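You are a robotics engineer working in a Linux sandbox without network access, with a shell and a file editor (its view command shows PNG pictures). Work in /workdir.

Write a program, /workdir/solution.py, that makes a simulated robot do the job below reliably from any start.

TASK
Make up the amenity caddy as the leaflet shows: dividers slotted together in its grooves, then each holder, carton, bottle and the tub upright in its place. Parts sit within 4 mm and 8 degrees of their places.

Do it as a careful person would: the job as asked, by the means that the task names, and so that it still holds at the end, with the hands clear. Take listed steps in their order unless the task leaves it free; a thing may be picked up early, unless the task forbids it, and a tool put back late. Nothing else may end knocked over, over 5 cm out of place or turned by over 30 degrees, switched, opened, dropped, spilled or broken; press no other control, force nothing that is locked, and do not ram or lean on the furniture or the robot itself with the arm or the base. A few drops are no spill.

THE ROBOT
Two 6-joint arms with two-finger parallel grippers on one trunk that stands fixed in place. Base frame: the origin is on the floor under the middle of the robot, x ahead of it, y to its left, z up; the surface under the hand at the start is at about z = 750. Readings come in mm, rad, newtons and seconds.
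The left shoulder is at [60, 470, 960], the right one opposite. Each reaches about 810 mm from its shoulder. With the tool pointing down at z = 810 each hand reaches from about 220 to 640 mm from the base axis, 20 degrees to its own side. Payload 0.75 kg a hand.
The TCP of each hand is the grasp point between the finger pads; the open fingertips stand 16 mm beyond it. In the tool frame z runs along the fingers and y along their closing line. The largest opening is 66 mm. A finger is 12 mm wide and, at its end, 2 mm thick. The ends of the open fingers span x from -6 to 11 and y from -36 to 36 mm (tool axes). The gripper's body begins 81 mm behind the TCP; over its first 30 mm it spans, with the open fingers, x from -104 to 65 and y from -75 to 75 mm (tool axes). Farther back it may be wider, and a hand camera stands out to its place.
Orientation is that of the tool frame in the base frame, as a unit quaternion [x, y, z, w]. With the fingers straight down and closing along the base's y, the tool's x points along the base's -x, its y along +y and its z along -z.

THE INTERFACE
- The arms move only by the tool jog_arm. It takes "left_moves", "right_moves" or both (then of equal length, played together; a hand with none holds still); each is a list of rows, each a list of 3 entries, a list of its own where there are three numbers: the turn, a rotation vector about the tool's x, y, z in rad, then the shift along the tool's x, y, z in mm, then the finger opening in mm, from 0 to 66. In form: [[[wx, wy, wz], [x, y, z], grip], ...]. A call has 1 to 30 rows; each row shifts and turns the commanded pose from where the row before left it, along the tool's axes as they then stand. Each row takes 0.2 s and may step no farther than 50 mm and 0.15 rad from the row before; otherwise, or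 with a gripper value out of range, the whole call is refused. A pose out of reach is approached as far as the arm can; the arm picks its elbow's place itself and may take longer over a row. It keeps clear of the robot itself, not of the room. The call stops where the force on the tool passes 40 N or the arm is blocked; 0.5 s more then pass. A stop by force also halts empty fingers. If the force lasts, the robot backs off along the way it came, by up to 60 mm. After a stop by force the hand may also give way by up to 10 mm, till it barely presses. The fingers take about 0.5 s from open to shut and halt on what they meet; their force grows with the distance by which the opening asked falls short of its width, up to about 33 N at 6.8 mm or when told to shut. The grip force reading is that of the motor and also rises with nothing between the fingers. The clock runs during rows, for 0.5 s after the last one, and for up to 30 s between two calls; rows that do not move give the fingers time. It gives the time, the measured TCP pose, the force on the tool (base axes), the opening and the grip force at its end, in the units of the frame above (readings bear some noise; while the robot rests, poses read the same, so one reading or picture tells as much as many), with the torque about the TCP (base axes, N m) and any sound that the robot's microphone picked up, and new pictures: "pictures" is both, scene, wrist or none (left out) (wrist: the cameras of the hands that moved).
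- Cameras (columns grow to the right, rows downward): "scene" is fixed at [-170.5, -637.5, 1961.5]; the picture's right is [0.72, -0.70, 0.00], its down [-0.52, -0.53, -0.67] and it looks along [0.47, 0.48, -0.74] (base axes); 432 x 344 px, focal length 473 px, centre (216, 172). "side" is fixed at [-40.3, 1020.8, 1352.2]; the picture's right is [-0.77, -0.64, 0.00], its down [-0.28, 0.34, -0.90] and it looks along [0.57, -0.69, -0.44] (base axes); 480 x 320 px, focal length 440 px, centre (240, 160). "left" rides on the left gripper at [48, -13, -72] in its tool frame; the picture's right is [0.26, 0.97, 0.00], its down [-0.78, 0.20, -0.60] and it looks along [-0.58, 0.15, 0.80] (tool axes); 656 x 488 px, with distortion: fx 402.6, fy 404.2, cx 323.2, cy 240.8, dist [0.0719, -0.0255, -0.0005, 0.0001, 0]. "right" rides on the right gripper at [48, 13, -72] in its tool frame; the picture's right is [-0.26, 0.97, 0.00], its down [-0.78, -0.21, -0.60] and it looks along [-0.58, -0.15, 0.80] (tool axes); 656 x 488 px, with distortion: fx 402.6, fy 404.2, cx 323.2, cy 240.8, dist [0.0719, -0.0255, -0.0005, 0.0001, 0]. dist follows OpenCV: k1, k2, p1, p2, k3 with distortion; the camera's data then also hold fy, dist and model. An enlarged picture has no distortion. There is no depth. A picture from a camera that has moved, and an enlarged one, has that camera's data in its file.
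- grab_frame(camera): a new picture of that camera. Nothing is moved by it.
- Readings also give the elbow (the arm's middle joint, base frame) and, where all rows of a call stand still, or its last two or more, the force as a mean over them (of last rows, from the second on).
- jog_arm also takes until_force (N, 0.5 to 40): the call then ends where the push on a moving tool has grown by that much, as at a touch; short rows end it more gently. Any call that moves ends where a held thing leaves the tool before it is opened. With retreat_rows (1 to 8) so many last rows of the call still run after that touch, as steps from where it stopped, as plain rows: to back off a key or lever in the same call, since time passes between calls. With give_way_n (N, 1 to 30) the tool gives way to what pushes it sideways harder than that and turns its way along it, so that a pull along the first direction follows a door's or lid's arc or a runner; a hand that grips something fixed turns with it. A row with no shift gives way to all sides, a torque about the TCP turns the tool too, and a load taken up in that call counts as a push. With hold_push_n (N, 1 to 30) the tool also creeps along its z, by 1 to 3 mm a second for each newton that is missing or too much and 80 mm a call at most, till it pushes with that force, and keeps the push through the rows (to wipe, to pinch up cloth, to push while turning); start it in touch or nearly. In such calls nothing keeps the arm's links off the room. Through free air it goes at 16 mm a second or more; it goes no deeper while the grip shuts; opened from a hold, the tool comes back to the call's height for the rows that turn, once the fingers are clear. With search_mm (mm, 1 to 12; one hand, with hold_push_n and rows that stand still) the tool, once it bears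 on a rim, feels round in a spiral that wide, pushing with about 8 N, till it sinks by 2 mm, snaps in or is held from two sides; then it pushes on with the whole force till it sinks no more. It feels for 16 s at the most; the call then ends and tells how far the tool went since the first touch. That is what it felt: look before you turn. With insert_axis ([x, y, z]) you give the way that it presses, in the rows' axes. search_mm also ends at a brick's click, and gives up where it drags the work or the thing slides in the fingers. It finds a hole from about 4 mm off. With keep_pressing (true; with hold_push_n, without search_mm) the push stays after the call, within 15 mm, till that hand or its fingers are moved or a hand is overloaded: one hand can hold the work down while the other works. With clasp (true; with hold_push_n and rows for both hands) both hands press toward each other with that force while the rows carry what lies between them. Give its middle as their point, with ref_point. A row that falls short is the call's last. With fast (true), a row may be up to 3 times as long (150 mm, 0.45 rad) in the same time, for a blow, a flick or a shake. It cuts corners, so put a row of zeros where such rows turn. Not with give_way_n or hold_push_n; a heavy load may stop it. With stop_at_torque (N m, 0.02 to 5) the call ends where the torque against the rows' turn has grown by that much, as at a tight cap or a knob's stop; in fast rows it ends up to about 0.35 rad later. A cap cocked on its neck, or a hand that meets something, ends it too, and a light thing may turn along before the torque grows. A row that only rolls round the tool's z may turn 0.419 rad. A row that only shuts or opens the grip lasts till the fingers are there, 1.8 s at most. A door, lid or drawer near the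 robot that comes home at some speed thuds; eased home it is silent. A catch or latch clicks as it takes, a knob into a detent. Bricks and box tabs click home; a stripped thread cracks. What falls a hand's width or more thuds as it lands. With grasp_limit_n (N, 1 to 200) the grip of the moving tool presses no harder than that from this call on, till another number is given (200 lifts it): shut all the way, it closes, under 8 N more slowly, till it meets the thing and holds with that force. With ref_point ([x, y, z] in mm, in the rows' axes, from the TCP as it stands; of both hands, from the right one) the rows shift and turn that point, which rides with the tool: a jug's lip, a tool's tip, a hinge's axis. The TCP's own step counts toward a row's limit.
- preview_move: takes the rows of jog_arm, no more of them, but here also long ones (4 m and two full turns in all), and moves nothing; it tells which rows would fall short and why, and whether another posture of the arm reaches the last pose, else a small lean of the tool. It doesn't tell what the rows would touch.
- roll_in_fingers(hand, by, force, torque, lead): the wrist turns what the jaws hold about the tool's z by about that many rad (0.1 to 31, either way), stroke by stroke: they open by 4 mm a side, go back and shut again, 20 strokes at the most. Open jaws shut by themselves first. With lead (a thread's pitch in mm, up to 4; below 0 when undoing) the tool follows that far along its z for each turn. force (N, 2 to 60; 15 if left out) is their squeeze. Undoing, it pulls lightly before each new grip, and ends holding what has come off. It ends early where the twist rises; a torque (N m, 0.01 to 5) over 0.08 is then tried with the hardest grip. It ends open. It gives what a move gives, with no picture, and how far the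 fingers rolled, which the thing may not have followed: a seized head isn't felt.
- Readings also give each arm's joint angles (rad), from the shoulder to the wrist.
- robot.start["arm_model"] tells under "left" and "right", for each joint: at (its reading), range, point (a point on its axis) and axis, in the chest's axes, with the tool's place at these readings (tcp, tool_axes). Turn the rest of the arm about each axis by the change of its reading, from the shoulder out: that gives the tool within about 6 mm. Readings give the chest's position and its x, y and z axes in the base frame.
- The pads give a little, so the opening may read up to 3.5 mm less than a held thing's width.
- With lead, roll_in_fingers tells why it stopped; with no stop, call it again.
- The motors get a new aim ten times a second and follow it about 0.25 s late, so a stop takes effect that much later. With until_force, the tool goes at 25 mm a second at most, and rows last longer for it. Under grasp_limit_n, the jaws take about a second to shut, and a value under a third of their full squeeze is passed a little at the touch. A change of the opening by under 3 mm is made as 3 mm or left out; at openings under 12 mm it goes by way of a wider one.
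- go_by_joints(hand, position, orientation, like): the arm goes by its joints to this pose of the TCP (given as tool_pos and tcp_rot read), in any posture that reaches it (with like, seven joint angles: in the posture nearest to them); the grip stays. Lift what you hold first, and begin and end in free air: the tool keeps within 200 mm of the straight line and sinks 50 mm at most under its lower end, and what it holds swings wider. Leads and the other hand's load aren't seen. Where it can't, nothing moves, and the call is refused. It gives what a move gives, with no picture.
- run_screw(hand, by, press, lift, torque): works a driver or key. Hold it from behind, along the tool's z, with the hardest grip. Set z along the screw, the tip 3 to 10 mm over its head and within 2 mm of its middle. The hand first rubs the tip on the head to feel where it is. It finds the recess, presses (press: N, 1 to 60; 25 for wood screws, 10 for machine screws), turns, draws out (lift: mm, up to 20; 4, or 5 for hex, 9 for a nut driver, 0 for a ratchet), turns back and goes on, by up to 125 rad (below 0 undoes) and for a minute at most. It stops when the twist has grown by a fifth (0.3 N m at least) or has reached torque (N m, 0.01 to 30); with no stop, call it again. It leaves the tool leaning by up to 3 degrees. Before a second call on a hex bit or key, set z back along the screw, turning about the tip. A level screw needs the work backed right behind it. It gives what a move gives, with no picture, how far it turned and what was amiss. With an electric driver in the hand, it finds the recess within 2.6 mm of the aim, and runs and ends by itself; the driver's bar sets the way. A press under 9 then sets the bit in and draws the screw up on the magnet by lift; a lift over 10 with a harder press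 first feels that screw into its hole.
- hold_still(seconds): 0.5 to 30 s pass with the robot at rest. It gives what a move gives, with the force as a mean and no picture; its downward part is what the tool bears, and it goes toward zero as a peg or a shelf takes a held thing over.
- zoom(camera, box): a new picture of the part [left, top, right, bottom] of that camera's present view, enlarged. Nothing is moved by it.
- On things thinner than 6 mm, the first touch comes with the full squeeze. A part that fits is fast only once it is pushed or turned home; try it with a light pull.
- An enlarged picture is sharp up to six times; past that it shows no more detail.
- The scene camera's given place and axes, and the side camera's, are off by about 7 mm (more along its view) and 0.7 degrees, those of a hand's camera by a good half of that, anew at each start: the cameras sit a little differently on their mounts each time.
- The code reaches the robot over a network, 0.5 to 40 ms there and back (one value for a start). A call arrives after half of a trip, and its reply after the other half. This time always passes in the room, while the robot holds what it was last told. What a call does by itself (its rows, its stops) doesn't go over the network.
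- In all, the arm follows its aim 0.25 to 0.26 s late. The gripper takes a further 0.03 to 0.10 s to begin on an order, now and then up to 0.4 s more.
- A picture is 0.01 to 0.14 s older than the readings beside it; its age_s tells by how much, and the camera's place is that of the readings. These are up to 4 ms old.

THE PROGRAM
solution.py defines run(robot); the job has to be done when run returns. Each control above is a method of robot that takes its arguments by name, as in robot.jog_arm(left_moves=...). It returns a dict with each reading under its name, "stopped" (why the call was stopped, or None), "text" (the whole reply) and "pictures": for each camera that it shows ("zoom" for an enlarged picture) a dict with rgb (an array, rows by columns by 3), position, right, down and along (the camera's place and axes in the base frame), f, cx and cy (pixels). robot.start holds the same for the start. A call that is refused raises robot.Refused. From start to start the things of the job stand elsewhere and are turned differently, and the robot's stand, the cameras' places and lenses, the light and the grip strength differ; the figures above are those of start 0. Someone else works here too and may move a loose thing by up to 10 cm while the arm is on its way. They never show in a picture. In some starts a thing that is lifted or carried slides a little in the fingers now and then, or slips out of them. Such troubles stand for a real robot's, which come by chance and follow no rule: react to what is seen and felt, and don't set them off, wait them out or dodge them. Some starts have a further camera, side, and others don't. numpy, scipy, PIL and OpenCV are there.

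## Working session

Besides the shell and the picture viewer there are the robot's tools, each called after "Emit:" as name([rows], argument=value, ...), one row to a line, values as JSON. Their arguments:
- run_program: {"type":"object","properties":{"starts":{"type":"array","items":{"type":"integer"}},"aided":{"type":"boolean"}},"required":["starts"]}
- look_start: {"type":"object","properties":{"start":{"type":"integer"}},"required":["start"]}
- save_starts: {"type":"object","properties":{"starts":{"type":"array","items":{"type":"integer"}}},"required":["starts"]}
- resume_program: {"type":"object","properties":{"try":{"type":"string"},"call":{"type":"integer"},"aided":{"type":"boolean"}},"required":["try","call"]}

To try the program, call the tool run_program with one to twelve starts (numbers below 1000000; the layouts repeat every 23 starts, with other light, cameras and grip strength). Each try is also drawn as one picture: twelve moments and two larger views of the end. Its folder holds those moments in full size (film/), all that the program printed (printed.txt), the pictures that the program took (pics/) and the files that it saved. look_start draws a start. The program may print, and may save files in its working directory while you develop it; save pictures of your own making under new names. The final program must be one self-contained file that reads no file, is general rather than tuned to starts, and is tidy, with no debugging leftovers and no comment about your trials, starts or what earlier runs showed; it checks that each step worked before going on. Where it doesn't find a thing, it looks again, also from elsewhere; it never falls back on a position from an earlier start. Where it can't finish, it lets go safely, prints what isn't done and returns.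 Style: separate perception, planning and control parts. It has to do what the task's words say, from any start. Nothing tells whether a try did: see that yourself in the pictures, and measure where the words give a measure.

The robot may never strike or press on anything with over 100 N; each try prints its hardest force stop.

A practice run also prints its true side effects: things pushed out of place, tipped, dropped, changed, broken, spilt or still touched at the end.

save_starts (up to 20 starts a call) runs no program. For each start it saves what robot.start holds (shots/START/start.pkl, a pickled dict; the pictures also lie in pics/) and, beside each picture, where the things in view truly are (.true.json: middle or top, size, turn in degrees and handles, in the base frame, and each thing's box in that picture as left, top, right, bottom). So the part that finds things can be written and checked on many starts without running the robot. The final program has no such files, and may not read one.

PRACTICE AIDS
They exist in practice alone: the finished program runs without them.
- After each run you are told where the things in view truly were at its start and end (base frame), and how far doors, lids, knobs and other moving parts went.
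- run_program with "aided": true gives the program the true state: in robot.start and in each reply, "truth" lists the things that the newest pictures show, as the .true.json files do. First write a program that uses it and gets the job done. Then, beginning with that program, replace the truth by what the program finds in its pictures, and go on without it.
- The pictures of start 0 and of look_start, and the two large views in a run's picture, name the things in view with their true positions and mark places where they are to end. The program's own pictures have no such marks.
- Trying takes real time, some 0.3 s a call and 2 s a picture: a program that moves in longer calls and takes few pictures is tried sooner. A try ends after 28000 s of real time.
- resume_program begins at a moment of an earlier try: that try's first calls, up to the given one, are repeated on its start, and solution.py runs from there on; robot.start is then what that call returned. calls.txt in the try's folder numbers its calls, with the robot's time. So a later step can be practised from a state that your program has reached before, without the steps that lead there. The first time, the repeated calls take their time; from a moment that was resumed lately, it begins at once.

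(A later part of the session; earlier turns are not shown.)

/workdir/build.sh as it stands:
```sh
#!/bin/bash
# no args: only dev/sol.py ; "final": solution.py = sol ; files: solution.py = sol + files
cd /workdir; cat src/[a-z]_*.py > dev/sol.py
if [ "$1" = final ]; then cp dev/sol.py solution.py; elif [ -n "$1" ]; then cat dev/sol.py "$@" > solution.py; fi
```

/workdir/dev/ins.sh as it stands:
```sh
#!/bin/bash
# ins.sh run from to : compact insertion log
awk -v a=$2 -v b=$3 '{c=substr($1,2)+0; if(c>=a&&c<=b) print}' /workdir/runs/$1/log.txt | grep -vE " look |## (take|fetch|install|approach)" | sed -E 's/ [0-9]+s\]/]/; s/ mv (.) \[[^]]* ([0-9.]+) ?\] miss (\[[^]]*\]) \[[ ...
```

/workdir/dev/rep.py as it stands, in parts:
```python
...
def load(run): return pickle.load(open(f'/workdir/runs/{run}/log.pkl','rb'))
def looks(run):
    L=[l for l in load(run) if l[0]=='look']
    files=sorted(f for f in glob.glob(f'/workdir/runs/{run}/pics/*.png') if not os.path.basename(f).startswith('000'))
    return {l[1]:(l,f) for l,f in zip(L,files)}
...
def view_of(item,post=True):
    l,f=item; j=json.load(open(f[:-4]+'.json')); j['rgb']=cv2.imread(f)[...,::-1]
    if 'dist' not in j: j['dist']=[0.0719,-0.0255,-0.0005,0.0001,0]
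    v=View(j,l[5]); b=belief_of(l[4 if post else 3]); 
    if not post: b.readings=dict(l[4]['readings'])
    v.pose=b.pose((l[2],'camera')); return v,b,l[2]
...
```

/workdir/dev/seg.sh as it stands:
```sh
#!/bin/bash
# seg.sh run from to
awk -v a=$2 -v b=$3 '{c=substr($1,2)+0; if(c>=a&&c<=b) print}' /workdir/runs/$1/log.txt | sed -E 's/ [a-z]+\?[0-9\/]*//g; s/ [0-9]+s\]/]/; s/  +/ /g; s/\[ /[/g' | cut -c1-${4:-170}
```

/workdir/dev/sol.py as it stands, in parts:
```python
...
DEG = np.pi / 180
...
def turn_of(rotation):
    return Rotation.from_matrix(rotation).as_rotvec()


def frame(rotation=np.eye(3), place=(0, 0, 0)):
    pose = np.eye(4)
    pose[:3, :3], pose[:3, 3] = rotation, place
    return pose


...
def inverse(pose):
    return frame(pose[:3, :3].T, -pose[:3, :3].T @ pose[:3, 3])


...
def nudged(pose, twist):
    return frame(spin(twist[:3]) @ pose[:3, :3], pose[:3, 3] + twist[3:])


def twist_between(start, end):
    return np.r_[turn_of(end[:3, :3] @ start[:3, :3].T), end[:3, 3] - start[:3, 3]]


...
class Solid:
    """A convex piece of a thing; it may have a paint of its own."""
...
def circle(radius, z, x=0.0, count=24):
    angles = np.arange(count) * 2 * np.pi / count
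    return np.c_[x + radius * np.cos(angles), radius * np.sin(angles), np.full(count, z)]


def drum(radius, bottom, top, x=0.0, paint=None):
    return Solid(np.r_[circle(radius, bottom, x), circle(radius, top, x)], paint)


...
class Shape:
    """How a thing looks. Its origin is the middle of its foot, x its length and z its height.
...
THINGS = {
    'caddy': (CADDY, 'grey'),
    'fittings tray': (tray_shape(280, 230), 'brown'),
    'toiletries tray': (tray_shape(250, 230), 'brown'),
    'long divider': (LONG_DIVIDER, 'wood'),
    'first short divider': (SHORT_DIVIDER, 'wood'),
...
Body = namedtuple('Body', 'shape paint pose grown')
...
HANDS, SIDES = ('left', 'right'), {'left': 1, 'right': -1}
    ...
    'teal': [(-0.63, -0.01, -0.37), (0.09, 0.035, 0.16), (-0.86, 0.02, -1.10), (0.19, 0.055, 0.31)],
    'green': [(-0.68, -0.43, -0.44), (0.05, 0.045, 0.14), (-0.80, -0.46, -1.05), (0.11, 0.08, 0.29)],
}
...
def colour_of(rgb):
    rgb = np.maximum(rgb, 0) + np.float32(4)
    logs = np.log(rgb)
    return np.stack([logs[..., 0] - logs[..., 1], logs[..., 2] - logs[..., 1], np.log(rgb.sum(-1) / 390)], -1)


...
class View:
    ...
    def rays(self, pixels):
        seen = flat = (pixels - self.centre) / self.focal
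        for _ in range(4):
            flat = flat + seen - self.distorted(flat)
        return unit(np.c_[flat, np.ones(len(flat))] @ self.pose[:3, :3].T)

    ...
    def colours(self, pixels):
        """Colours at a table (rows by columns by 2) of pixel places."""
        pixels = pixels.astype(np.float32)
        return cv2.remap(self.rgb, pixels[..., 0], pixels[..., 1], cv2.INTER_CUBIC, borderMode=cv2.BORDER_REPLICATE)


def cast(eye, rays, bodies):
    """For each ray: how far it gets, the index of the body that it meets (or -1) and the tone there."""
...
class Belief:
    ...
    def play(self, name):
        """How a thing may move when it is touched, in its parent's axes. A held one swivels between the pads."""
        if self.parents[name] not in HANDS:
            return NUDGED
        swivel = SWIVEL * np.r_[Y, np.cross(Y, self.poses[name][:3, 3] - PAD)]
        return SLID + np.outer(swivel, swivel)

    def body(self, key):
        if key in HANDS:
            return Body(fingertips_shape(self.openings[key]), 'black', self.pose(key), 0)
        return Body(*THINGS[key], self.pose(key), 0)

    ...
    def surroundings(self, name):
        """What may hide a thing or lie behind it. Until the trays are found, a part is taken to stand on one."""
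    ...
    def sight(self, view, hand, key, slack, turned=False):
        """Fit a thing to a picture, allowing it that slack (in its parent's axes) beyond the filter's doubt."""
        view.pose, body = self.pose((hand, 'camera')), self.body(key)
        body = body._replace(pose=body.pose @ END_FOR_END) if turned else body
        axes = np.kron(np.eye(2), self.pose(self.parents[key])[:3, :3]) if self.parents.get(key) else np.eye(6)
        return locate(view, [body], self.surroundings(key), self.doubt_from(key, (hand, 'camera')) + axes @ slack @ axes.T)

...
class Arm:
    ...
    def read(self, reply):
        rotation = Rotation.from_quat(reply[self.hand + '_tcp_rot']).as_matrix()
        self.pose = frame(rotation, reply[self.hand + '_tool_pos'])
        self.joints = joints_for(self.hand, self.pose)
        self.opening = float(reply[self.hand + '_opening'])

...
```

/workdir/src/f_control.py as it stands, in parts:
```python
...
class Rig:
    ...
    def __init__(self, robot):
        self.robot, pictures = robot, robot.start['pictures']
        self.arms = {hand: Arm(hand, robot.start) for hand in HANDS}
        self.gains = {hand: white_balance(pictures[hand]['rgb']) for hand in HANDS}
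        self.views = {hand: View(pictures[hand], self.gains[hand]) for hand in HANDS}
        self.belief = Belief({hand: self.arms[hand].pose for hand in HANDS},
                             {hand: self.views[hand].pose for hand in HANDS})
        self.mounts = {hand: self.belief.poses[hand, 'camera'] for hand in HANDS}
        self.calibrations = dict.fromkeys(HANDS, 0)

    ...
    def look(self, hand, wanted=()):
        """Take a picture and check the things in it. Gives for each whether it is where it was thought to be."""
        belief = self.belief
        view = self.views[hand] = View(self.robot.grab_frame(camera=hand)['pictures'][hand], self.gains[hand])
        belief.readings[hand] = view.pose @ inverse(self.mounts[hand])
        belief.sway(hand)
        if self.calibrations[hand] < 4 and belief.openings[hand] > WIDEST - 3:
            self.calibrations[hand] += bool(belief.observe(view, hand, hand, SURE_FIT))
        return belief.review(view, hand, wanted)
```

View /workdir/tmp/a.jpg

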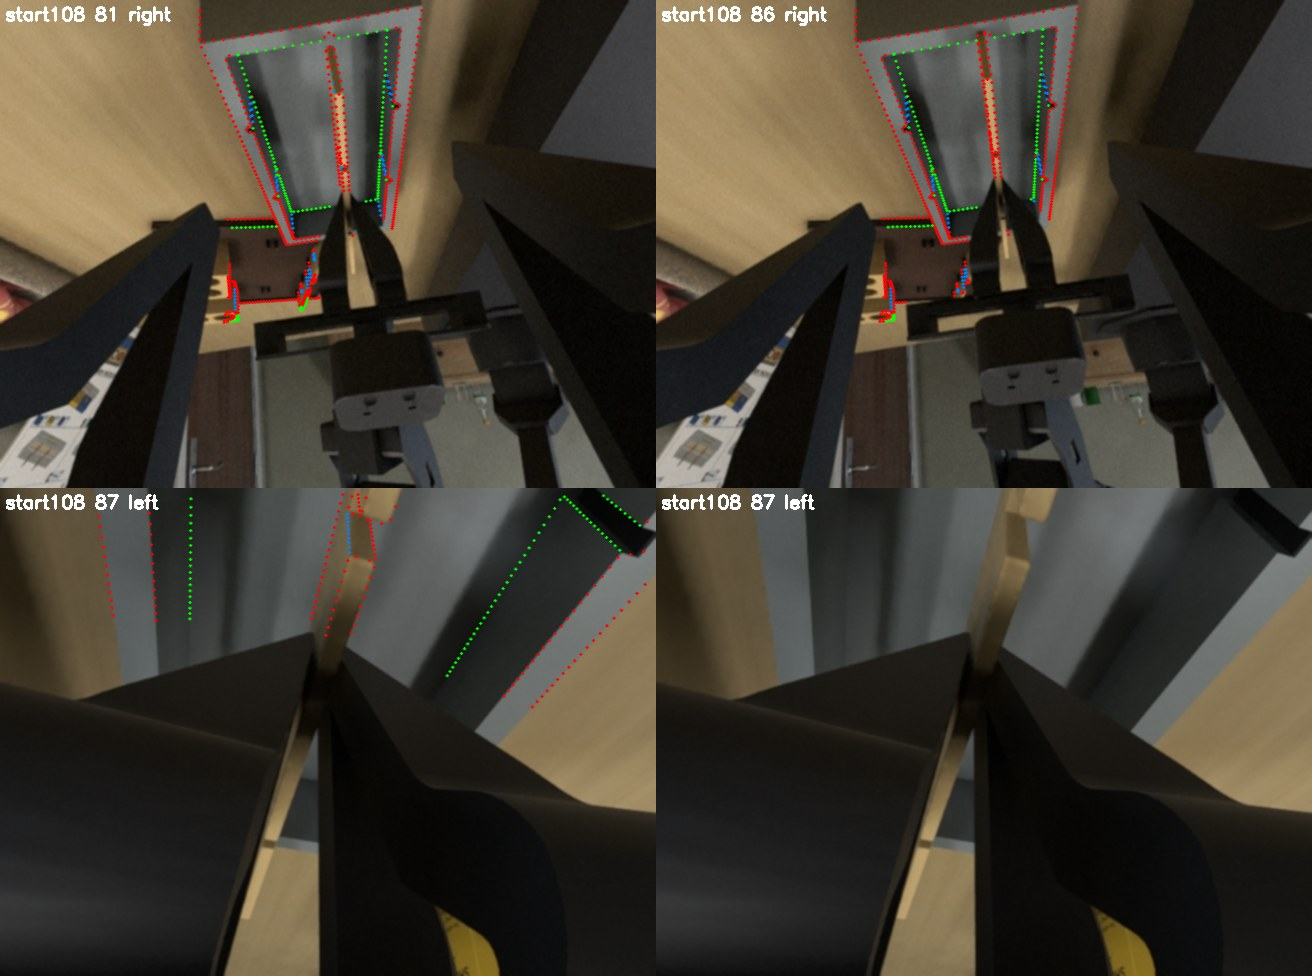

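```bash
cd /workdir; grep -E "^\[(85|86|87|88) " runs/015_start108/log.txt | cut -c1-20 | tr '\n' ' '; sed -n 85,89p runs/015_start108/calls.txt | cut -c1-160; dev/ins.sh 015_start107 237 285 | grep -v "## plan"; dev/seg.sh 015_start106 327 345 260 | grep -vE "## (fetch|install)"
```

```text
[85 162s]  stir l 1. [86 162s] look r rig [87 162s] look l cad [87 162s]   rel lodi [88 164s]  mv l [305 85 162.2 s jog_arm
86 162.2 s grab_frame
87 162.3 s grab_frame
88 163.8 s jog_arm
89 164.7 s jog_arm
[237] rel seho caddy+seho [0.9 1.1 -0.4] tilt [-0. -0.] yaw -0.08 h -0.4..-0.4
[238] l z980. [-2.1 -0.5 3.3] F [0.1 -1.3 -0.9] 
[239] r z894.8 [-1.3 1.2 -0.2] F [-2.5 -0.9 0.9] 
[241] r z852.8 [-1. 1.6 -1.4] F [2. 0.4 3.6] 
[243] r z850.6 [-0.6 0.9 -2.3] F [-3.6 -0.4 1.2] 
[244] r z850.6 [-1. 1.3 -2.1] F [-2.1 -1.4 -4.3] 
[245] r z850.6 [-1.4 1.2 -3.2] F [11.9 6.1 -1.4] 
[246] r z820.6 [-0.7 1.2 1.6] F [2.6 1.4 4.3] C
[247] r z820.6 [-0.4 2. 1.2] F [-11.3 -4.7 0.3] 
[248] r z820.6 [-1.9 1.2 -2.4] F [4.6 2. 2.1] 
[249] grip r 0 -> 50.6 15.5
[250] r z843.3 [-2.2 0.6 -3.3] F [-1.9 -0.4 -5.1] 
[251] l z938.9 [-1.2 1.2 5.5] F [-1. 2. -0.2] 
[252] r z938.6 [2.7 -0.9 2.8] F [-6.6 -9.7 -2.4] 
[254] rel tub caddy+tub [3. 6. 115.6] tilt [0.9 -2.7] yaw 0.00 h 114.3..116.9
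[255] r z863.2 [-1.6 0.4 1.7] F [1.5 2.1 3.5] 
[257] rel tub caddy+tub [1.9 -1.5 40.7] tilt [0.4 1.1] yaw 0.00 h 40.2..41.3
[257] ## enter
[258] r z860.6 [-0.8 -1.2 -2.1] F [-6.1 -8.5 -1.2] 
[259] r z860.6 [-0.3 0.3 -0.6] F [-6.5 -8.2 -1.7] 
[260] stir r 1.2 miss [0.3 1.4 1.9] F [6.2 9.3 -0.2]
[262] rel tub caddy+tub [0.3 -1.4 30.6] tilt [0.6 1.1] yaw 0.00 h 30.0..31.1
[262] ## lower
[263] r z846.9 [1.2 2.6 8. ] F [-7. -9.7 8.1] C
[266] rel tub caddy+tub [-2.1 0.9 30.4] tilt [-0. 1.3] yaw 0.00 h 29.8..30.9
[267] stir r 1.6 miss [0.8 1.3 4.3] F [4.9 8.1 1.9]
[268] r z847.1 [0.6 2.5 7.5] F [0. -2.6 11.1] C
[271] rel tub caddy+tub [-1.6 0.5 30.5] tilt [0.4 1.5] yaw 0.00 h 29.8..31.1
[272] stir r 1.9 miss [0.6 1.4 4.4] F [5.6 7.8 1.5]
[273] r z846.9 [0.7 2. 7.7] F [1.2 3. 13.3] C
[276] rel tub caddy+tub [-1.4 0.5 30.4] tilt [0.6 1.4] yaw 0.00 h 29.7..31.1
[277] stir r 2.2 miss [0.5 1.7 4.4] F [6.4 8.7 2.8]
[278] r z846.8 [0.6 1.5 7.4] F [0.1 1.5 11.3] C
[281] rel tub caddy+tub [-1.3 0.5 30.2] tilt [0.4 1.2] yaw 0.00 h 29.7..30.8
[282] stir r 2.5 miss [-0.1 0.1 4.2] F [6.3 8.2 1.6]
[283] r z846.5 [1.1 2.3 7.8] F [-6.8 -12. 8.2] C
[327] look r caddy+59/162 shca+57/60 fitr+95/113~3 fiho+88/68 seho+82/101
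[327] rel shca caddy+shca [-1.1 2.6 -0.4] tilt [0.3 0. ] yaw -0.44 sd [0.5, 0.28, 0.18] h -0.4..-0.3
[327] ## take_hold dental kit
[328] mv r [463. -268.5 886.4] miss [0.7 1.2 -2. ] [0.8 0.2 -0. ] F [-1.1 -0.4 -2.2] 
[329] look r deki+100/53~8 caddy+97/53 totr+99/80~2 shamp+92/44 condi+99/15 lotio+59/14
[330] mv r [462.9 -254.6 846.8] miss [0.1 -0.5 0.2] [0.5 0.1 -0.2] F [-6.1 -2.5 0.9] 
[331] look r deki+100/79 caddy+95/25 totr+100/71
[332] mv r [462.7 -254.5 844.8] miss [0.3 -0.8 0.3] [0.4 0.1 -0.5] F [-5.9 -3.4 1.7] 
[333] mv r [462.7 -254.5 823.8] miss [0.5 2. -0.4] [0.6 0.1 -0.1] F [2.2 -0.8 4.5] C
[334] mv r [462.7 -254.5 823.8] miss [-0.7 0.7 -1.2] [0.1 0.5 0. ] F [1.4 0.4 -4.9] 
[335] grip r 0 -> 31.0 9.7
[336] STOPPED stopped in row 5 (right hand): the held thing left the tool; the commanded pose is now the measured one
[336] TEXT stopped in row 5 (right hand): the held thing left the tool; the commanded pose is now the measured one
[337] ## find ['dental kit'] [464.5 -251. ]
[337] ## inspect [464.5 -251. ] 500 ['dental kit']
[338] mv l [330. 330. 980.] miss [-0. 1.2 3.3] [-0.7 -0.5 0. ] F [-0.9 -1. -1.4] 
[339] mv r [244. -197.4 1126.1] miss [-1.6 -1.9 3. ] [0.6 -0.9 0.3] F [-1.6 -1.8 -1.5] 
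[340] look r totr+94/194~11 shamp+91/66 condi+87/65 shge+94/66 lotio+93/66
[340] search deki True [466.4 -251.3 755. ] 90 f0
[340] ## inspect [466.4 -251.3] 450 ['dental kit']
[341] mv r [272.1 -290.1 1085.2] miss [0.2 1.6 3.9] [0.6 -1.2 0.2] F [3.2 4.3 4.9] 
[342] look r totr+93/185~8 seho+86/70~2 tub+79/53 deki+99/81 shamp+95/65~2 condi+78/64 shge+95/66 lotio+95/67
[342] ## take_hold dental kit
[343] mv r [465.9 -267.5 886.7] miss [-0.2 2. 3.1] [0.2 -0.4 0.1] F [-3.7 -1.6 -0.7] 
[344] look r deki+100/49~8 caddy+96/40 totr+100/74 shamp+91/56 condi+97/28 lotio+61/15
[345] mv r [466.2 -253.9 846.8] miss [-0.1 1.1 -1.3] [0.2 -0. 0.2] F [-1.7 -0.1 2.1] 
```

```bash
cd /workdir; cat > tmp/c1.py <<'E'
import sys; sys.path.insert(0,'dev')
from rep import *
import re
for run in sys.argv[1:]:
    L=load(run); txt=open(f'runs/{run}/log.txt').read()
    stirs={int(x) for x in re.findall(r'\[(\d+) \d+s\]  stir',txt)}
    out={True:[],False:[]}
    for l in L:
        if l[0]=='call' and 'left_tool_pos' in l[4]: last=l
        if l[0]=='look' and l[2]+'_moves' in last[3]:
            d=l[4]['readings'][l[2]][:3,3]-last[4][l[2]+'_tool_pos']
            out[last[1] in stirs].append(np.linalg.norm(d))
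    print(run,'stir',np.percentile(out[True],[50,90,100]).round(2).tolist(),'move',np.percentile(out[False],[50,90,100]).round(2).tolist())
E
python3 tmp/c1.py 015_start10{2,3,4,5,6,7,8,9}; python3 - <<'E'
import sys; sys.path.insert(0,'/workdir/dev')
from rep import *
L=load('015_start108')
for l in L:
    if l[0]=='call' and l[1] in (85,):
        for r in l[3]['left_moves']: print(np.round(np.array(r[0])*1000,1),np.round(r[1],1))
E
```

```text
015_start102 stir [1.27, 2.04, 2.14] move [1.17, 1.95, 2.3]
015_start103 stir [1.81, 2.72, 3.31] move [1.61, 2.45, 3.14]
015_start104 stir [1.45, 1.63, 1.69] move [1.24, 1.67, 1.82]
015_start105 stir [1.22, 1.38, 1.58] move [1.01, 1.48, 1.92]
015_start106 stir [1.75, 2.21, 2.56] move [1.39, 2.05, 2.59]
015_start107 stir [1.54, 1.94, 2.01] move [1.49, 1.94, 2.36]
015_start108 stir [2.37, 2.97, 3.04] move [1.42, 2.6, 2.86]
015_start109 stir [1.43, 1.81, 1.95] move [1.17, 1.64, 1.99]
[ 17.6  38.  -10.4] [10.9  0.7 23.3]
[ 0.2 -0.3 -0.2] [0.6 0.1 2.1]
[ 0.2 -0.3 -0.1] [0.5 0.1 1.8]
[ 0.1 -0.2 -0.1] [0.3 0.  1.1]
[-19.5 -38.3   4.3] [ -8.4   2.4 -22.2]
[-1.4  1.6  0.1] [-0.9 -2.9  0.3]
[-2.6  1.6  2.1] [0.2 0.  0. ]
[17.5 33.5 -2.8] [ 5.8 -1.6 18.6]
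[-0.  0.  0.] [-0.6  0.2  0.1]
[ 1.7 -1.8 -0.2] [ 0.8  3.1 -0.3]
[ 2.7 -1.6 -2.1] [-0.1  0.2 -0.1]
[-17.7 -33.3   3. ] [ -5.1   1.3 -18.9]
[-0.  0. -0.] [ 0.8 -0.2 -0.1]
[-1.4  1.6  0.1] [-0.7 -3.4  0.3]
[-2.6  1.5  2.1] [-0.  -0.3  0.1]
[17.5 33.5 -2.8] [ 5.5 -1.7 18.7]
[-0.  0.  0.] [-0.8  0.3  0.1]
[ 1.7 -1.8 -0.2] [ 0.7  3.4 -0.3]
[ 2.7 -1.6 -2.1] [ 0.   0.3 -0.1]
[-17.7 -33.3   3. ] [ -4.9   1.3 -19. ]
[-4.   3.2  2.2] [-0.8 -3.2  0.3]
[0. 0. 0.] [0. 0. 0.]
```

```bash
cd /workdir; cat > tmp/c2.py <<'E'
import sys; sys.path.insert(0,'dev')
from rep import *
np.set_printoptions(precision=1,suppress=True)
run=sys.argv[1]; L=load(run); T={int(l.split()[0]):l.split()[1] for l in open(f'runs/{run}/calls.txt') if l[0].isdigit()}
h=sys.argv[2]; a,b=map(int,sys.argv[3:5])
for l in L:
    if a<=l[1]<=b:
        if l[0]=='call' and h+'_tool_pos' in l[4]: print(l[1],T[l[1]],'moved' if h+'_moves' in l[3] else 'other',np.array(l[4][h+'_tool_pos']),np.array(l[4][h+'_force']))
        if l[0]=='look' and l[2]==h: print(l[1],T[l[1]],'look ',l[4]['readings'][h][:3,3])
E
python3 tmp/c2.py 015_start108 right 76 100;python3 tmp/c2.py 015_start108 left 74 84
```

```text
76 149.3 moved [ 311.2 -189.4  936.5] [ 0.2  0.8 -2.1]
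77 152.8 other [ 311.3 -189.4  936.9] [ 0.3  0.3 -1.2]
78 152.8 look  [ 308.5 -189.8  937.7]
80 155.1 other [ 311.3 -189.3  937. ] [-0.2  0.2 -1.9]
81 155.1 look  [ 308.5 -189.8  938. ]
83 156.3 other [ 311.2 -189.4  937.1] [-0.3  1.1  0. ]
84 157.2 other [ 311.2 -189.4  937.2] [-0.1  1.3 -0.3]
85 162.2 other [ 311.2 -189.4  937.5] [ 1.4  1.5 -0.2]
86 162.2 look  [ 308.6 -189.7  938.3]
88 163.8 other [ 311.2 -189.4  937.5] [ 0.3 -0.5 -0.9]
89 164.7 other [ 311.9 -188.7  937.7] [3.9 1.8 1.6]
90 165.6 other [ 311.7 -188.8  937.5] [4.1 2.5 0.8]
91 170.5 other [ 311.6 -189.1  937.1] [2.1 1.  0.3]
92 170.6 look  [ 308.7 -189.5  937.9]
94 172.1 other [ 311.5 -189.1  937. ] [1.9 1.1 0. ]
95 173.0 other [ 311.4 -189.1  937. ] [ 1.6  2.  -0.5]
96 173.9 other [ 311.4 -189.1  937.1] [ 1.2  1.1 -1. ]
97 178.8 other [ 311.4 -189.2  937.2] [ 1.2  1.4 -1. ]
98 178.8 look  [ 308.5 -189.7  937.9]
100 180.1 other [ 311.4 -189.2  937.2] [ 1.5  0.6 -1.4]
74 143.0 moved [427.9 264.8 786.8] [-2.9  1.   5.5]
75 144.6 moved [427.6 263.9 810.7] [-1.4  0.3 -5.8]
76 149.3 other [429.  263.2 812.9] [ 0.8  0.  -5.2]
77 152.8 moved [312.1  -7.4 860.5] [-6.  11.1  0.4]
79 153.0 look  [311.6  -9.2 861.3]
80 155.1 moved [305.2  -8.4 834.3] [ 0.7 -1.2  2.8]
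82 155.3 look  [304.9 -10.5 834.7]
83 156.3 moved [305.4  -8.5 828.3] [-5.4 10.1  1. ]
84 157.2 moved [304.5 -10.2 828.7] [ 4.5 -7.3 -3.1]
```

```bash
cd /workdir; cat > tmp/c3.py <<'E'
import sys; sys.path.insert(0,'dev')
from rep import *
from scipy.optimize import least_squares
np.set_printoptions(precision=2,suppress=True)
for run in sys.argv[1:]:
  L=load(run); LL=looks(run)
  for h in HANDS:
    R,C=[],[]
    for l in L:
        if l[0]=='call' and 'left_tool_pos' in l[4]: last=l
        if l[0]=='look' and l[2]==h:
            j=json.load(open(LL[l[1]][1][:-4]+'.json')); C.append(frame(Rotation.from_matrix(np.column_stack([j['right'],j['down'],j['along']])).as_matrix(),j['position']))
            R.append(frame(Rotation.from_quat(last[4][h+'_tcp_rot']).as_matrix(),last[4][h+'_tool_pos'])); b=l[4]
    M0=inverse(R[0])@C[0]
    def res(x): return np.concatenate([twist_between(nudged(r@nudged(M0,x[:6]),x[6:]),c)*np.r_[[100]*3,1,1,1] for r,c in zip(R,C)])
    s=least_squares(res,np.zeros(12)); M=nudged(M0,s.x[:6]); cal=b['poses'][h,'camera']
    print(run[4:],h[0],'rms',s.fun.reshape(-1,6).std(0),'mount',M[:3,3],turn_of(M[:3,:3])/DEG,'base',s.x[6:9]/DEG,s.x[9:],'| calibrated',cal[:3,3],turn_of(cal[:3,:3])/DEG)
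E
python3 tmp/c3.py 015_start10{2,3,4,6,8}
```

```text
start102 l rms [0.08 0.07 0.08 0.19 0.13 0.17] mount [ 48.33 -12.77 -72.4 ] [-31.14 -23.99  72.47] base [-0.02 -0.09  0.1 ] [-0.9   0.32  0.94] | calibrated [ 48.58 -15.48 -75.19] [-31.08 -23.98  72.44]
start102 r rms [0.1  0.07 0.09 0.17 0.16 0.2 ] mount [ 48.3   12.82 -72.32] [-25.65 -33.37 100.81] base [ 0.01 -0.12  0.08] [-1.26 -0.36  0.78] | calibrated [ 49.67  16.99 -77.79] [-25.65 -33.1  101.24]
start103 l rms [0.08 0.09 0.07 0.18 0.16 0.15] mount [ 48.33 -12.8  -72.39] [-31.15 -23.99  72.45] base [-0.05 -0.01  0.05] [-0.5   0.97  1.05] | calibrated [ 49.16 -15.32 -77.9 ] [-30.99 -23.93  71.91]
start103 r rms [0.09 0.08 0.09 0.15 0.16 0.17] mount [ 48.34  12.75 -72.41] [-25.72 -33.36 100.75] base [-0.05  0.01 -0.01] [-1.32  0.8   0.77] | calibrated [ 42.01   6.99 -64.61] [-25.72 -33.66 100.96]
start104 l rms [0.08 0.07 0.08 0.16 0.16 0.15] mount [ 48.29 -12.8  -72.48] [-31.17 -23.97  72.4 ] base [-0.04  0.   -0.12] [ 0.04 -0.79  0.67] | calibrated [ 49.05 -13.65 -73.83] [-31.33 -24.1   72.15]
start104 r rms [0.09 0.09 0.08 0.19 0.17 0.2 ] mount [ 48.3   12.74 -72.43] [-25.67 -33.38 100.82] base [-0.04 -0.01 -0.04] [ 0.57 -0.8   0.54] | calibrated [ 51.53  13.82 -79.33] [-25.84 -33.43 100.96]
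start106 l rms [0.08 0.07 0.09 0.16 0.19 0.18] mount [ 48.37 -12.78 -72.35] [-31.15 -24.    72.44] base [-0.01 -0.02 -0.03] [0.92 0.35 1.03] | calibrated [ 49.94 -15.13 -71.38] [-31.6  -24.32  71.96]
start106 r rms [0.08 0.08 0.09 0.17 0.18 0.2 ] mount [ 48.35  12.81 -72.35] [-25.68 -33.38 100.78] base [-0.02 -0.01 -0.04] [0.77 1.12 0.74] | calibrated [ 47.71  10.56 -72.78] [-25.82 -33.1  101.21]
start108 l rms [0.07 0.08 0.08 0.18 0.17 0.16] mount [ 48.32 -12.79 -72.4 ] [-31.14 -24.    72.46] base [-0.11  0.05  0.02] [-1.01 -0.59  1.1 ] | calibrated [ 42.91  -8.77 -67.28] [-30.83 -23.89  72.77]
start108 r rms [0.07 0.07 0.09 0.15 0.12 0.17] mount [ 48.32  12.76 -72.27] [-25.67 -33.35 100.78] base [-0.11  0.06 -0.04] [-0.76 -1.37  0.88] | calibrated [ 55.3   13.71 -79.14] [-25.5  -33.77 101.16]
```

```bash
cd /workdir; dev/seg.sh 015_start107 253 266 | grep look; python3 dev/rep.py 015_start107 256:170,60,500,305 265:170,60,500,305 265r:170,60,500,305 266
```

```text
[253] look l caddy+82/182~3 tub+89/51~5 totr+89/168 lodi+97/35 seshdi+100/19 seho+98/87 deki+70/22 shca+98/26 soap+94/52
[254] look r caddy+85/57~3 fitr+99/95 lodi+69/31 seshdi+84/34 seho+86/17 shca+97/47
[256] look l caddy+86/151 tub+87/48 totr+89/168 lodi+84/37 seshdi+93/20 seho+98/87 deki+66/22 shca+95/24 soap+91/53
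[257] look r caddy+79/82 tub!34/137 lodi+59/28 seshdi+75/41 seho+57/17
[261] look l caddy+87/142 tub+81/35 totr+88/168 lodi+85/37 seshdi+93/20 seho+97/86 deki+67/22 shca+95/28 soap+92/54
[262] look r caddy+81/81 tub!34/133 seshdi+79/42 seho+57/26
[265] look l caddy+85/142 tub+83/35 totr+90/168 lodi+88/38 seshdi+95/19 seho+99/86 deki+66/22 shca+93/28 soap+93/55
[266] look r caddy+82/89 tub!33/133 lodi+66/39 seshdi+74/51 seho+61/24
```

View /workdir/tmp/a.jpg

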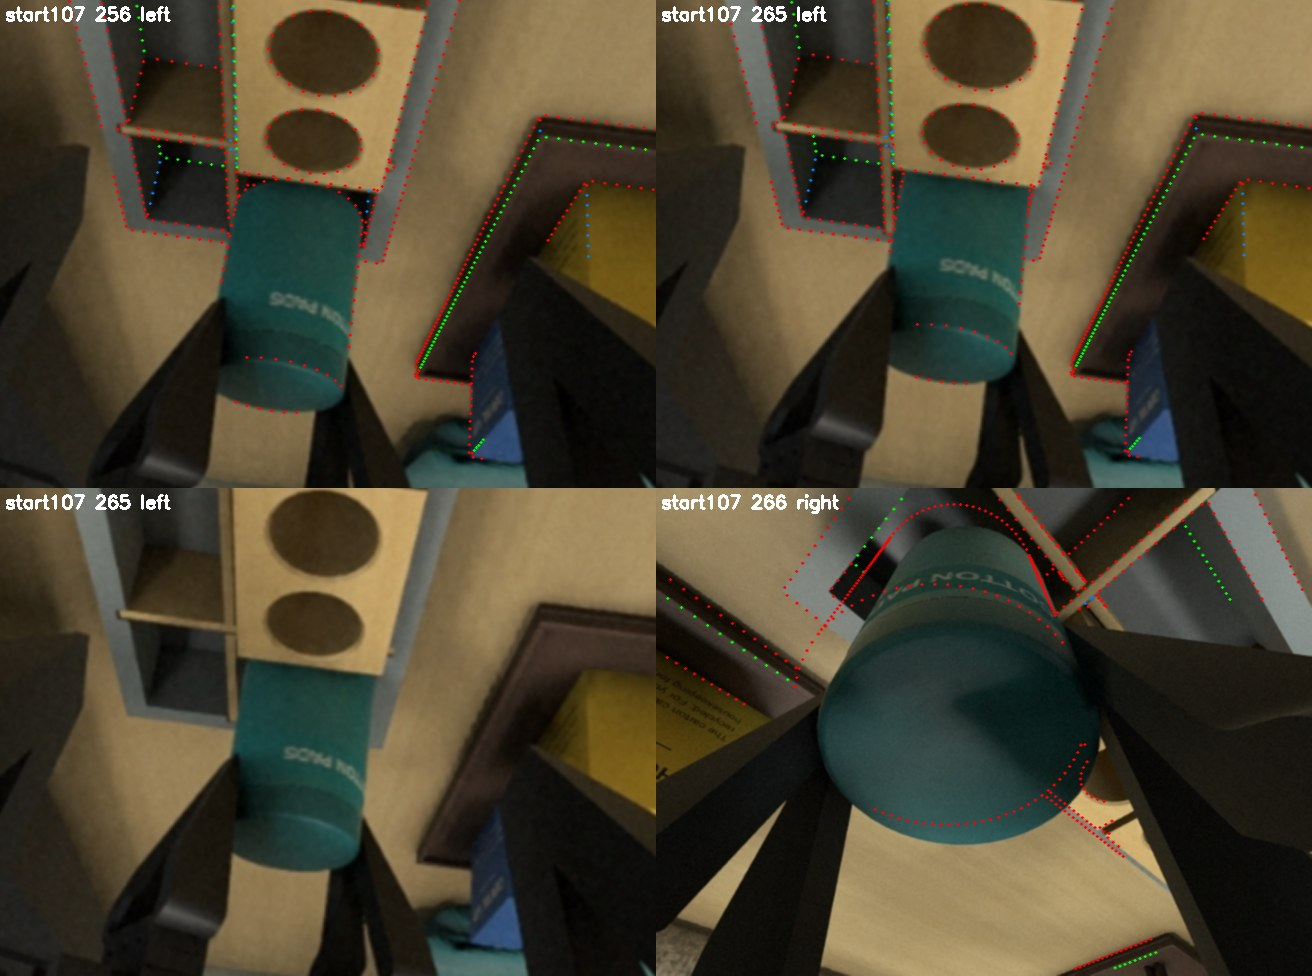

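```bash
cd /workdir; python3 - <<'E'
def sub(f,a,b):
    s=open(f).read(); assert s.count(a)==1,(f,a,s.count(a)); open(f,'w').write(s.replace(a,b))
c='src/f_control.py'
sub(c,"        belief.readings[hand] = view.pose @ inverse(self.mounts[hand])\n","")
sub(c,"        self.mounts = {hand: self.belief.poses[hand, 'camera'] for hand in HANDS}\n","")
E
./build.sh; cat dev/dbg.py | head -50; for s in 2 3 4 5 6 7 9; do grep -A28 "## install tub" runs/015_start10$s/log.txt | grep look | grep -oE "^\[[0-9]+|look .| tub[^ ]*" | tr '\n' ' ' | sed 's/look //g'; echo; done
```

```text
import sys,glob,pickle,time,json
sys.path.insert(0,'/workdir/dev'); sys.path.insert(0,'/workdir/tmp')
from sol import *
from mont import mont
np.set_printoptions(precision=2, suppress=True, linewidth=170)
NAMES={'amenity caddy':['caddy'],'long divider':['long divider'],'short divider':['first short divider','second short divider'],'bottle holder':['first holder','second holder'],'orange shampoo bottle':['shampoo'],'white conditioner bottle':['conditioner'],'green shower gel bottle':['shower gel'],'pink lotion bottle':['lotion'],'blue dental kit carton':['dental kit'],'yellow shower cap carton':['shower cap'],'purple soap carton':['soap'],'teal cotton pad tub':['tub'],'toiletries tray':['toiletries tray'],'fittings tray':['fittings tray']}
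def true_poses(things):
    P={}
    for t in things:
        for n in NAMES.get(t['name'],[]):
            if n not in P:
                P[n]=upright([*t['centre'][:2],t['foot_top_z'][0]],t['yaw']*DEG); break
    return P
def layout(s):
    from ov import truth
    T={}
    for k in (s%23,s%23+23):
        if k<40:
            for t in truth(k): T[(t['name'],tuple(t['centre']))]=t
    P=true_poses(T.values())
    if 'fittings tray' not in P: P['fittings tray']=P['long divider']@frame(place=(0,18,-5))
    return P
def toolpose(r,h): return frame(Rotation.from_quat(r[h+'_tcp_rot']).as_matrix(),r[h+'_tool_pos'])
def overlay(view,bodies,which=None,im=None,scale=1):
    im=np.clip(view.rgb,0,255).astype('u1')[...,::-1].copy() if im is None else im
    if scale!=1: im=cv2.resize(im,None,fx=scale,fy=scale,interpolation=cv2.INTER_CUBIC)
    for i,b in enumerate(bodies):
        if b.grown>0 or (which is not None and i not in which): continue
        e=trace(view,b,bodies[:i]+bodies[i+1:],np.zeros(3))
        for p,k in zip(e.pixels,np.digitize(-e.weights,[-.9,-.3])): cv2.circle(im,tuple(np.rint(((p+.5)*scale-.5)*16).astype(int)),14,[(0,0,255),(0,255,0),(255,128,0)][k],-1,cv2.LINE_AA,4)
    return im
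[214 r  tub+89/57~6 [216 r  tub+79/140 [224 l  tub+85/51~4 [225 r  tub?47/94 [227 l  tub+85/48~2 [228 r  tub?50/76 [232 l  tub+76/38 [233 r  tub!33/126 
[223 r  tub+88/47~6 [225 r  tub+83/113 [234 l  tub+91/59 [235 r  tub?48/124 [237 l  tub+88/50 [238 r  tub?47/127 [241 l  tub+90/42 
[263 r  tub+78/99 [265 r  tub+71/139 [274 l  tub+83/54~6 [275 r  tub?44/125 [277 l  tub+87/42~2 [278 r  tub!35/125 [281 l  tub+84/36 
[231 r  tub+93/88~3 [233 r  tub+86/139 [242 l  tub+74/51~5 [243 r  tub?46/134 [245 l  tub+79/41 [246 r  tub!37/133 [250 l  tub+77/37 
[234 r  tub+84/65~6 [236 r  tub+82/122 [245 l  tub+89/56~9 [246 r  tub+56/123~4 [248 l  tub+85/58~2 [249 r  tub?50/123 
[240 r  tub+65/108 [242 r  tub+67/149 [253 l  tub+89/51~5 [254 r  tub?41/136 [256 l  tub+87/48 [257 r  tub!34/137 
[282 r  tub+88/99~6 [284 r  tub+87/126 [292 l  tub+89/57~8 [293 r  tub?47/132 [295 l  tub+90/49~3 [296 r  tub?47/131 [299 l  tub+91/43 [300 r  tub?48/133 
```

```bash
cd /workdir; python3 dev/rep.py 015_start103 235 235r 015_start109 296 296r 015_start107 242 242r
```

```text
(no output)
```

View /workdir/tmp/a.jpg

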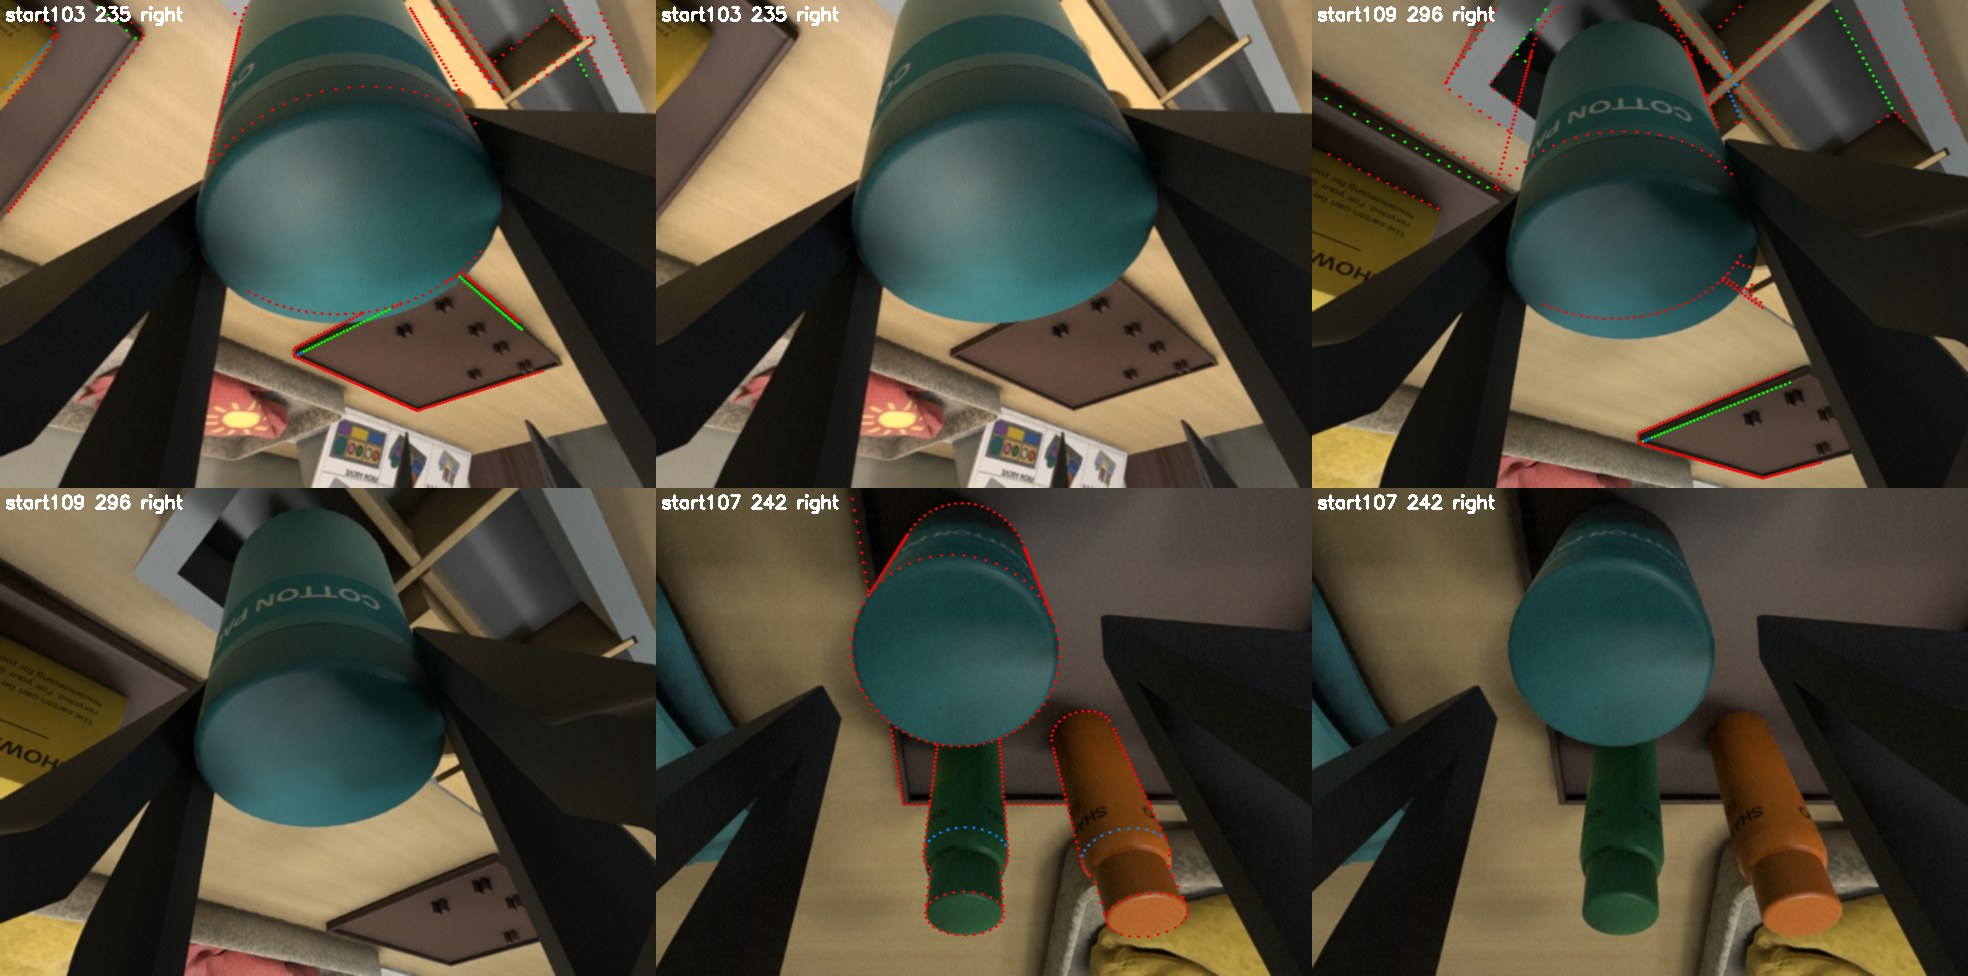

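```bash
cd /workdir; cat > tmp/t1.py <<'E'
import sys; sys.path.insert(0,'dev')
from rep import *
import sol
cases={'102':(225,228,233),'103':(235,238),'104':(275,278),'105':(243,246),'106':(246,249),'107':(254,257),'109':(293,296)}
tops,sides=[],[]
for s,cs in cases.items():
    LL=looks('015_start'+s)
    for c in cs:
        v,b,h=view_of(LL[c]); body=b.body('tub')
        px=np.dstack(np.meshgrid(np.arange(4.,650,5),np.arange(4.,484,5))).reshape(-1,2)
        inner=Body(Shape((40,40,70),[drum(20,4,72)]),'teal',body.pose,0)
        _,met,t=cast(v.eye,v.rays(px),[inner]); _,met2,t2=cast(v.eye,v.rays(px),[body]+b.surroundings('tub'))
        col=colour_of(v.colours(px[None])[0]); ok=(met==0)&(met2==0)
        tp,sd=col[ok&(t2%2==0)],col[ok&(t2%2==1)]
        f=b.sight(v,h,'tub',b.play('tub')*9)
        print(s,c,'top',np.percentile(tp,[10,90],axis=0).T.round(2).tolist(),'side',np.percentile(sd,[10,90],axis=0).T.round(2).tolist(),f'q{f.quality:.2f}',f.twist[:3]/DEG,f.twist[3:])
E
python3 tmp/t1.py | sed -E 's/(\.[0-9]{2})[0-9]+/\1/g'
```

```text
102 225 top [[-0.8, -0.3], [-0.07, -0.0], [-1.29, -0.54]] side [[-0.63, -0.16], [-0.15, -0.01], [-0.84, -0.39]] q0.49 [11.54 -4.87  0.4 ] [ 6.94 10.85  2.09]
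102 228 top [[-0.8, -0.35], [-0.07, 0.0], [-1.29, -0.63]] side [[-0.59, -0.16], [-0.16, -0.04], [-0.83, -0.47]] q0.57 [13.75 -8.87 -0.33] [ 9.93 14.08  1.47]
102 233 top [[-0.8, -0.35], [-0.06, 0.0], [-1.39, -0.7]] side [[-0.61, -0.17], [-0.16, -0.03], [-0.94, -0.62]] q0.56 [12.18 -9.24 -0.45] [10.14 12.48  0.14]
103 235 top [[-0.66, -0.17], [-0.04, -0.01], [-0.96, -0.11]] side [[-0.62, -0.09], [-0.23, -0.03], [-0.9, -0.51]] q0.47 [-2.14  0.93 -0.03] [ 0.28 -0.85  1.61]
103 238 top [[-0.77, -0.23], [-0.08, -0.01], [-1.23, -0.31]] side [[-0.61, -0.11], [-0.22, -0.04], [-0.91, -0.55]] q0.51 [-1.92  0.61  0.04] [ 0.95 -0.84  1.51]
104 275 top [[-0.87, -0.27], [-0.09, -0.0], [-1.5, -0.54]] side [[-0.6, -0.08], [-0.26, -0.09], [-1.08, -0.56]] q0.44 [-0.82 -0.07  0.05] [ 0.62  2.08 -2.85]
104 278 top [[-0.84, -0.27], [-0.09, -0.0], [-1.43, -0.45]] side [[-0.59, -0.11], [-0.23, -0.09], [-1.04, -0.65]] q0.55 [12.08 -8.13 -0.31] [ 7.06 12.42  0.15]
105 243 top [[-0.79, -0.4], [-0.06, -0.0], [-1.29, -0.65]] side [[-0.64, -0.03], [-0.26, -0.05], [-1.0, -0.5]] q0.56 [ 11.13 -10.62  -0.67] [ 7.29 12.05  2.53]
105 246 top [[-0.81, -0.36], [-0.06, -0.01], [-1.31, -0.68]] side [[-0.6, -0.14], [-0.2, -0.08], [-0.98, -0.63]] q0.59 [ 11.12 -10.67  -1.1 ] [ 6.75 11.65  4.06]
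106 246 top [[-0.67, -0.22], [-0.03, -0.0], [-1.14, -0.35]] side [[-0.78, -0.17], [-0.21, 0.0], [-1.2, -0.75]] q0.57 [-0.51 -0.62  0.04] [ 0.37 -0.6   0.07]
106 249 top [[-0.59, -0.22], [-0.02, -0.0], [-0.88, -0.35]] side [[-0.78, -0.22], [-0.21, -0.01], [-1.24, -0.83]] q0.50 [-1.86 -1.36  0.07] [-1.74 -2.27 -1.26]
107 254 top [[-0.82, -0.24], [-0.09, -0.02], [-1.53, -0.55]] side [[-0.53, -0.05], [-0.27, -0.12], [-1.18, -0.63]] q0.48 [11.44 -9.69 -0.46] [ 7.15 12.28  2.43]
107 257 top [[-0.83, -0.24], [-0.15, -0.02], [-1.59, -0.59]] side [[-0.56, -0.13], [-0.23, -0.13], [-1.08, -0.67]] q0.51 [11.26 -9.67 -1.18] [ 7.26 13.09  3.7 ]
109 293 top [[-0.57, -0.22], [-0.13, 0.02], [-1.17, -0.26]] side [[-0.75, -0.11], [-0.22, -0.06], [-1.16, -0.62]] q0.53 [ 0.12  0.77 -0.  ] [ 0.52  7.84 -1.02]
109 296 top [[-0.64, -0.25], [-0.18, 0.01], [-1.24, -0.42]] side [[-0.77, -0.24], [-0.16, -0.06], [-1.07, -0.68]] q0.49 [-0.36  1.26 -0.01] [2.56 7.37 1.35]
```

```bash
cd /workdir; python3 - <<'E'
def sub(f,a,b):
    s=open(f).read(); assert s.count(a)==1,(f,a,s.count(a)); open(f,'w').write(s.replace(a,b))
sub('src/c_vision.py',"    'green': [","    'sheen': [(-0.55, -0.03, -0.65), (0.20, 0.05, 0.30), (-0.55, -0.07, -0.85), (0.24, 0.08, 0.30)],\n    'green': [")
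E
./build.sh; cat > tmp/t2.py <<'E'
import sys; sys.path.insert(0,'dev')
from rep import *
import sol
cases={'102':(216,224,225,227,228),'103':(225,234,235,238),'104':(265,274,275,278),'105':(233,242,243,246),'106':(236,245,246,249),'107':(242,253,254,257),'109':(284,292,293,296)}
D=[]
for s,cs in cases.items():
    LL=looks('015_start'+s); D+=[(s,c,*view_of(LL[c])) for c in cs]
def shape(rb,rl,rt,zt,zl=62):
    body=Solid(np.r_[circle(rb,0),circle(rb,zl)],'sheen'); lid=Solid(np.r_[circle(rl,zl),circle(rl,72.5),circle(rt,zt)],'sheen')
    return Shape((52,52,74),[body,lid],rings=[(rb,0,0),(rt,zt,0)],flanks=[(rb,2,zl-1),(rl,zl+1,72)],period=0)
for par in eval(sys.argv[1]):
    sol.THINGS['tub']=(shape(*par),'teal'); R={'pre':[],'watch':[],'own':[]}; 
    for s,c,v,b,h in D:
        f=b.sight(v,h,'tub',b.play('tub')*4); k='pre' if not b.parents['tub'] else 'own' if b.parents['tub']==h else 'watch'
        R[k].append([f.quality,*np.linalg.norm([f.twist[:3]/DEG,f.twist[3:]],axis=1)])
        if len(sys.argv)>2 and k=='own': print(s,c,f'{f.quality:.2f}',f.twist[:3]/DEG,f.twist[3:])
    print(par,{k:np.mean(x,axis=0).round(2).tolist() for k,x in R.items()})
E
OMP_NUM_THREADS=1 python3 tmp/t2.py "[(26,26,26,74),(26,26,25.5,73.6),(25.5,26,25.5,73.6),(25,26,25.5,73.6),(24.5,26,25.5,73.6),(25.5,25.5,25,73.6)]"
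```

```text
(26, 26, 26, 74) {'pre': [0.92, 0.32, 0.34], 'watch': [0.93, 0.44, 1.34], 'own': [0.73, 2.21, 4.59]}
(26, 26, 25.5, 73.6) {'pre': [0.93, 0.41, 1.3], 'watch': [0.94, 0.42, 0.91], 'own': [0.73, 2.53, 4.67]}
(25.5, 26, 25.5, 73.6) {'pre': [0.9, 0.34, 2.04], 'watch': [0.93, 0.65, 0.76], 'own': [0.7, 1.42, 3.92]}
(25, 26, 25.5, 73.6) {'pre': [0.84, 0.9, 2.71], 'watch': [0.93, 0.8, 1.04], 'own': [0.65, 2.29, 4.83]}
(24.5, 26, 25.5, 73.6) {'pre': [0.78, 1.04, 2.61], 'watch': [0.8, 0.8, 2.2], 'own': [0.59, 1.57, 4.41]}
(25.5, 25.5, 25, 73.6) {'pre': [0.92, 0.45, 3.01], 'watch': [0.93, 0.56, 0.75], 'own': [0.71, 1.97, 4.32]}
```

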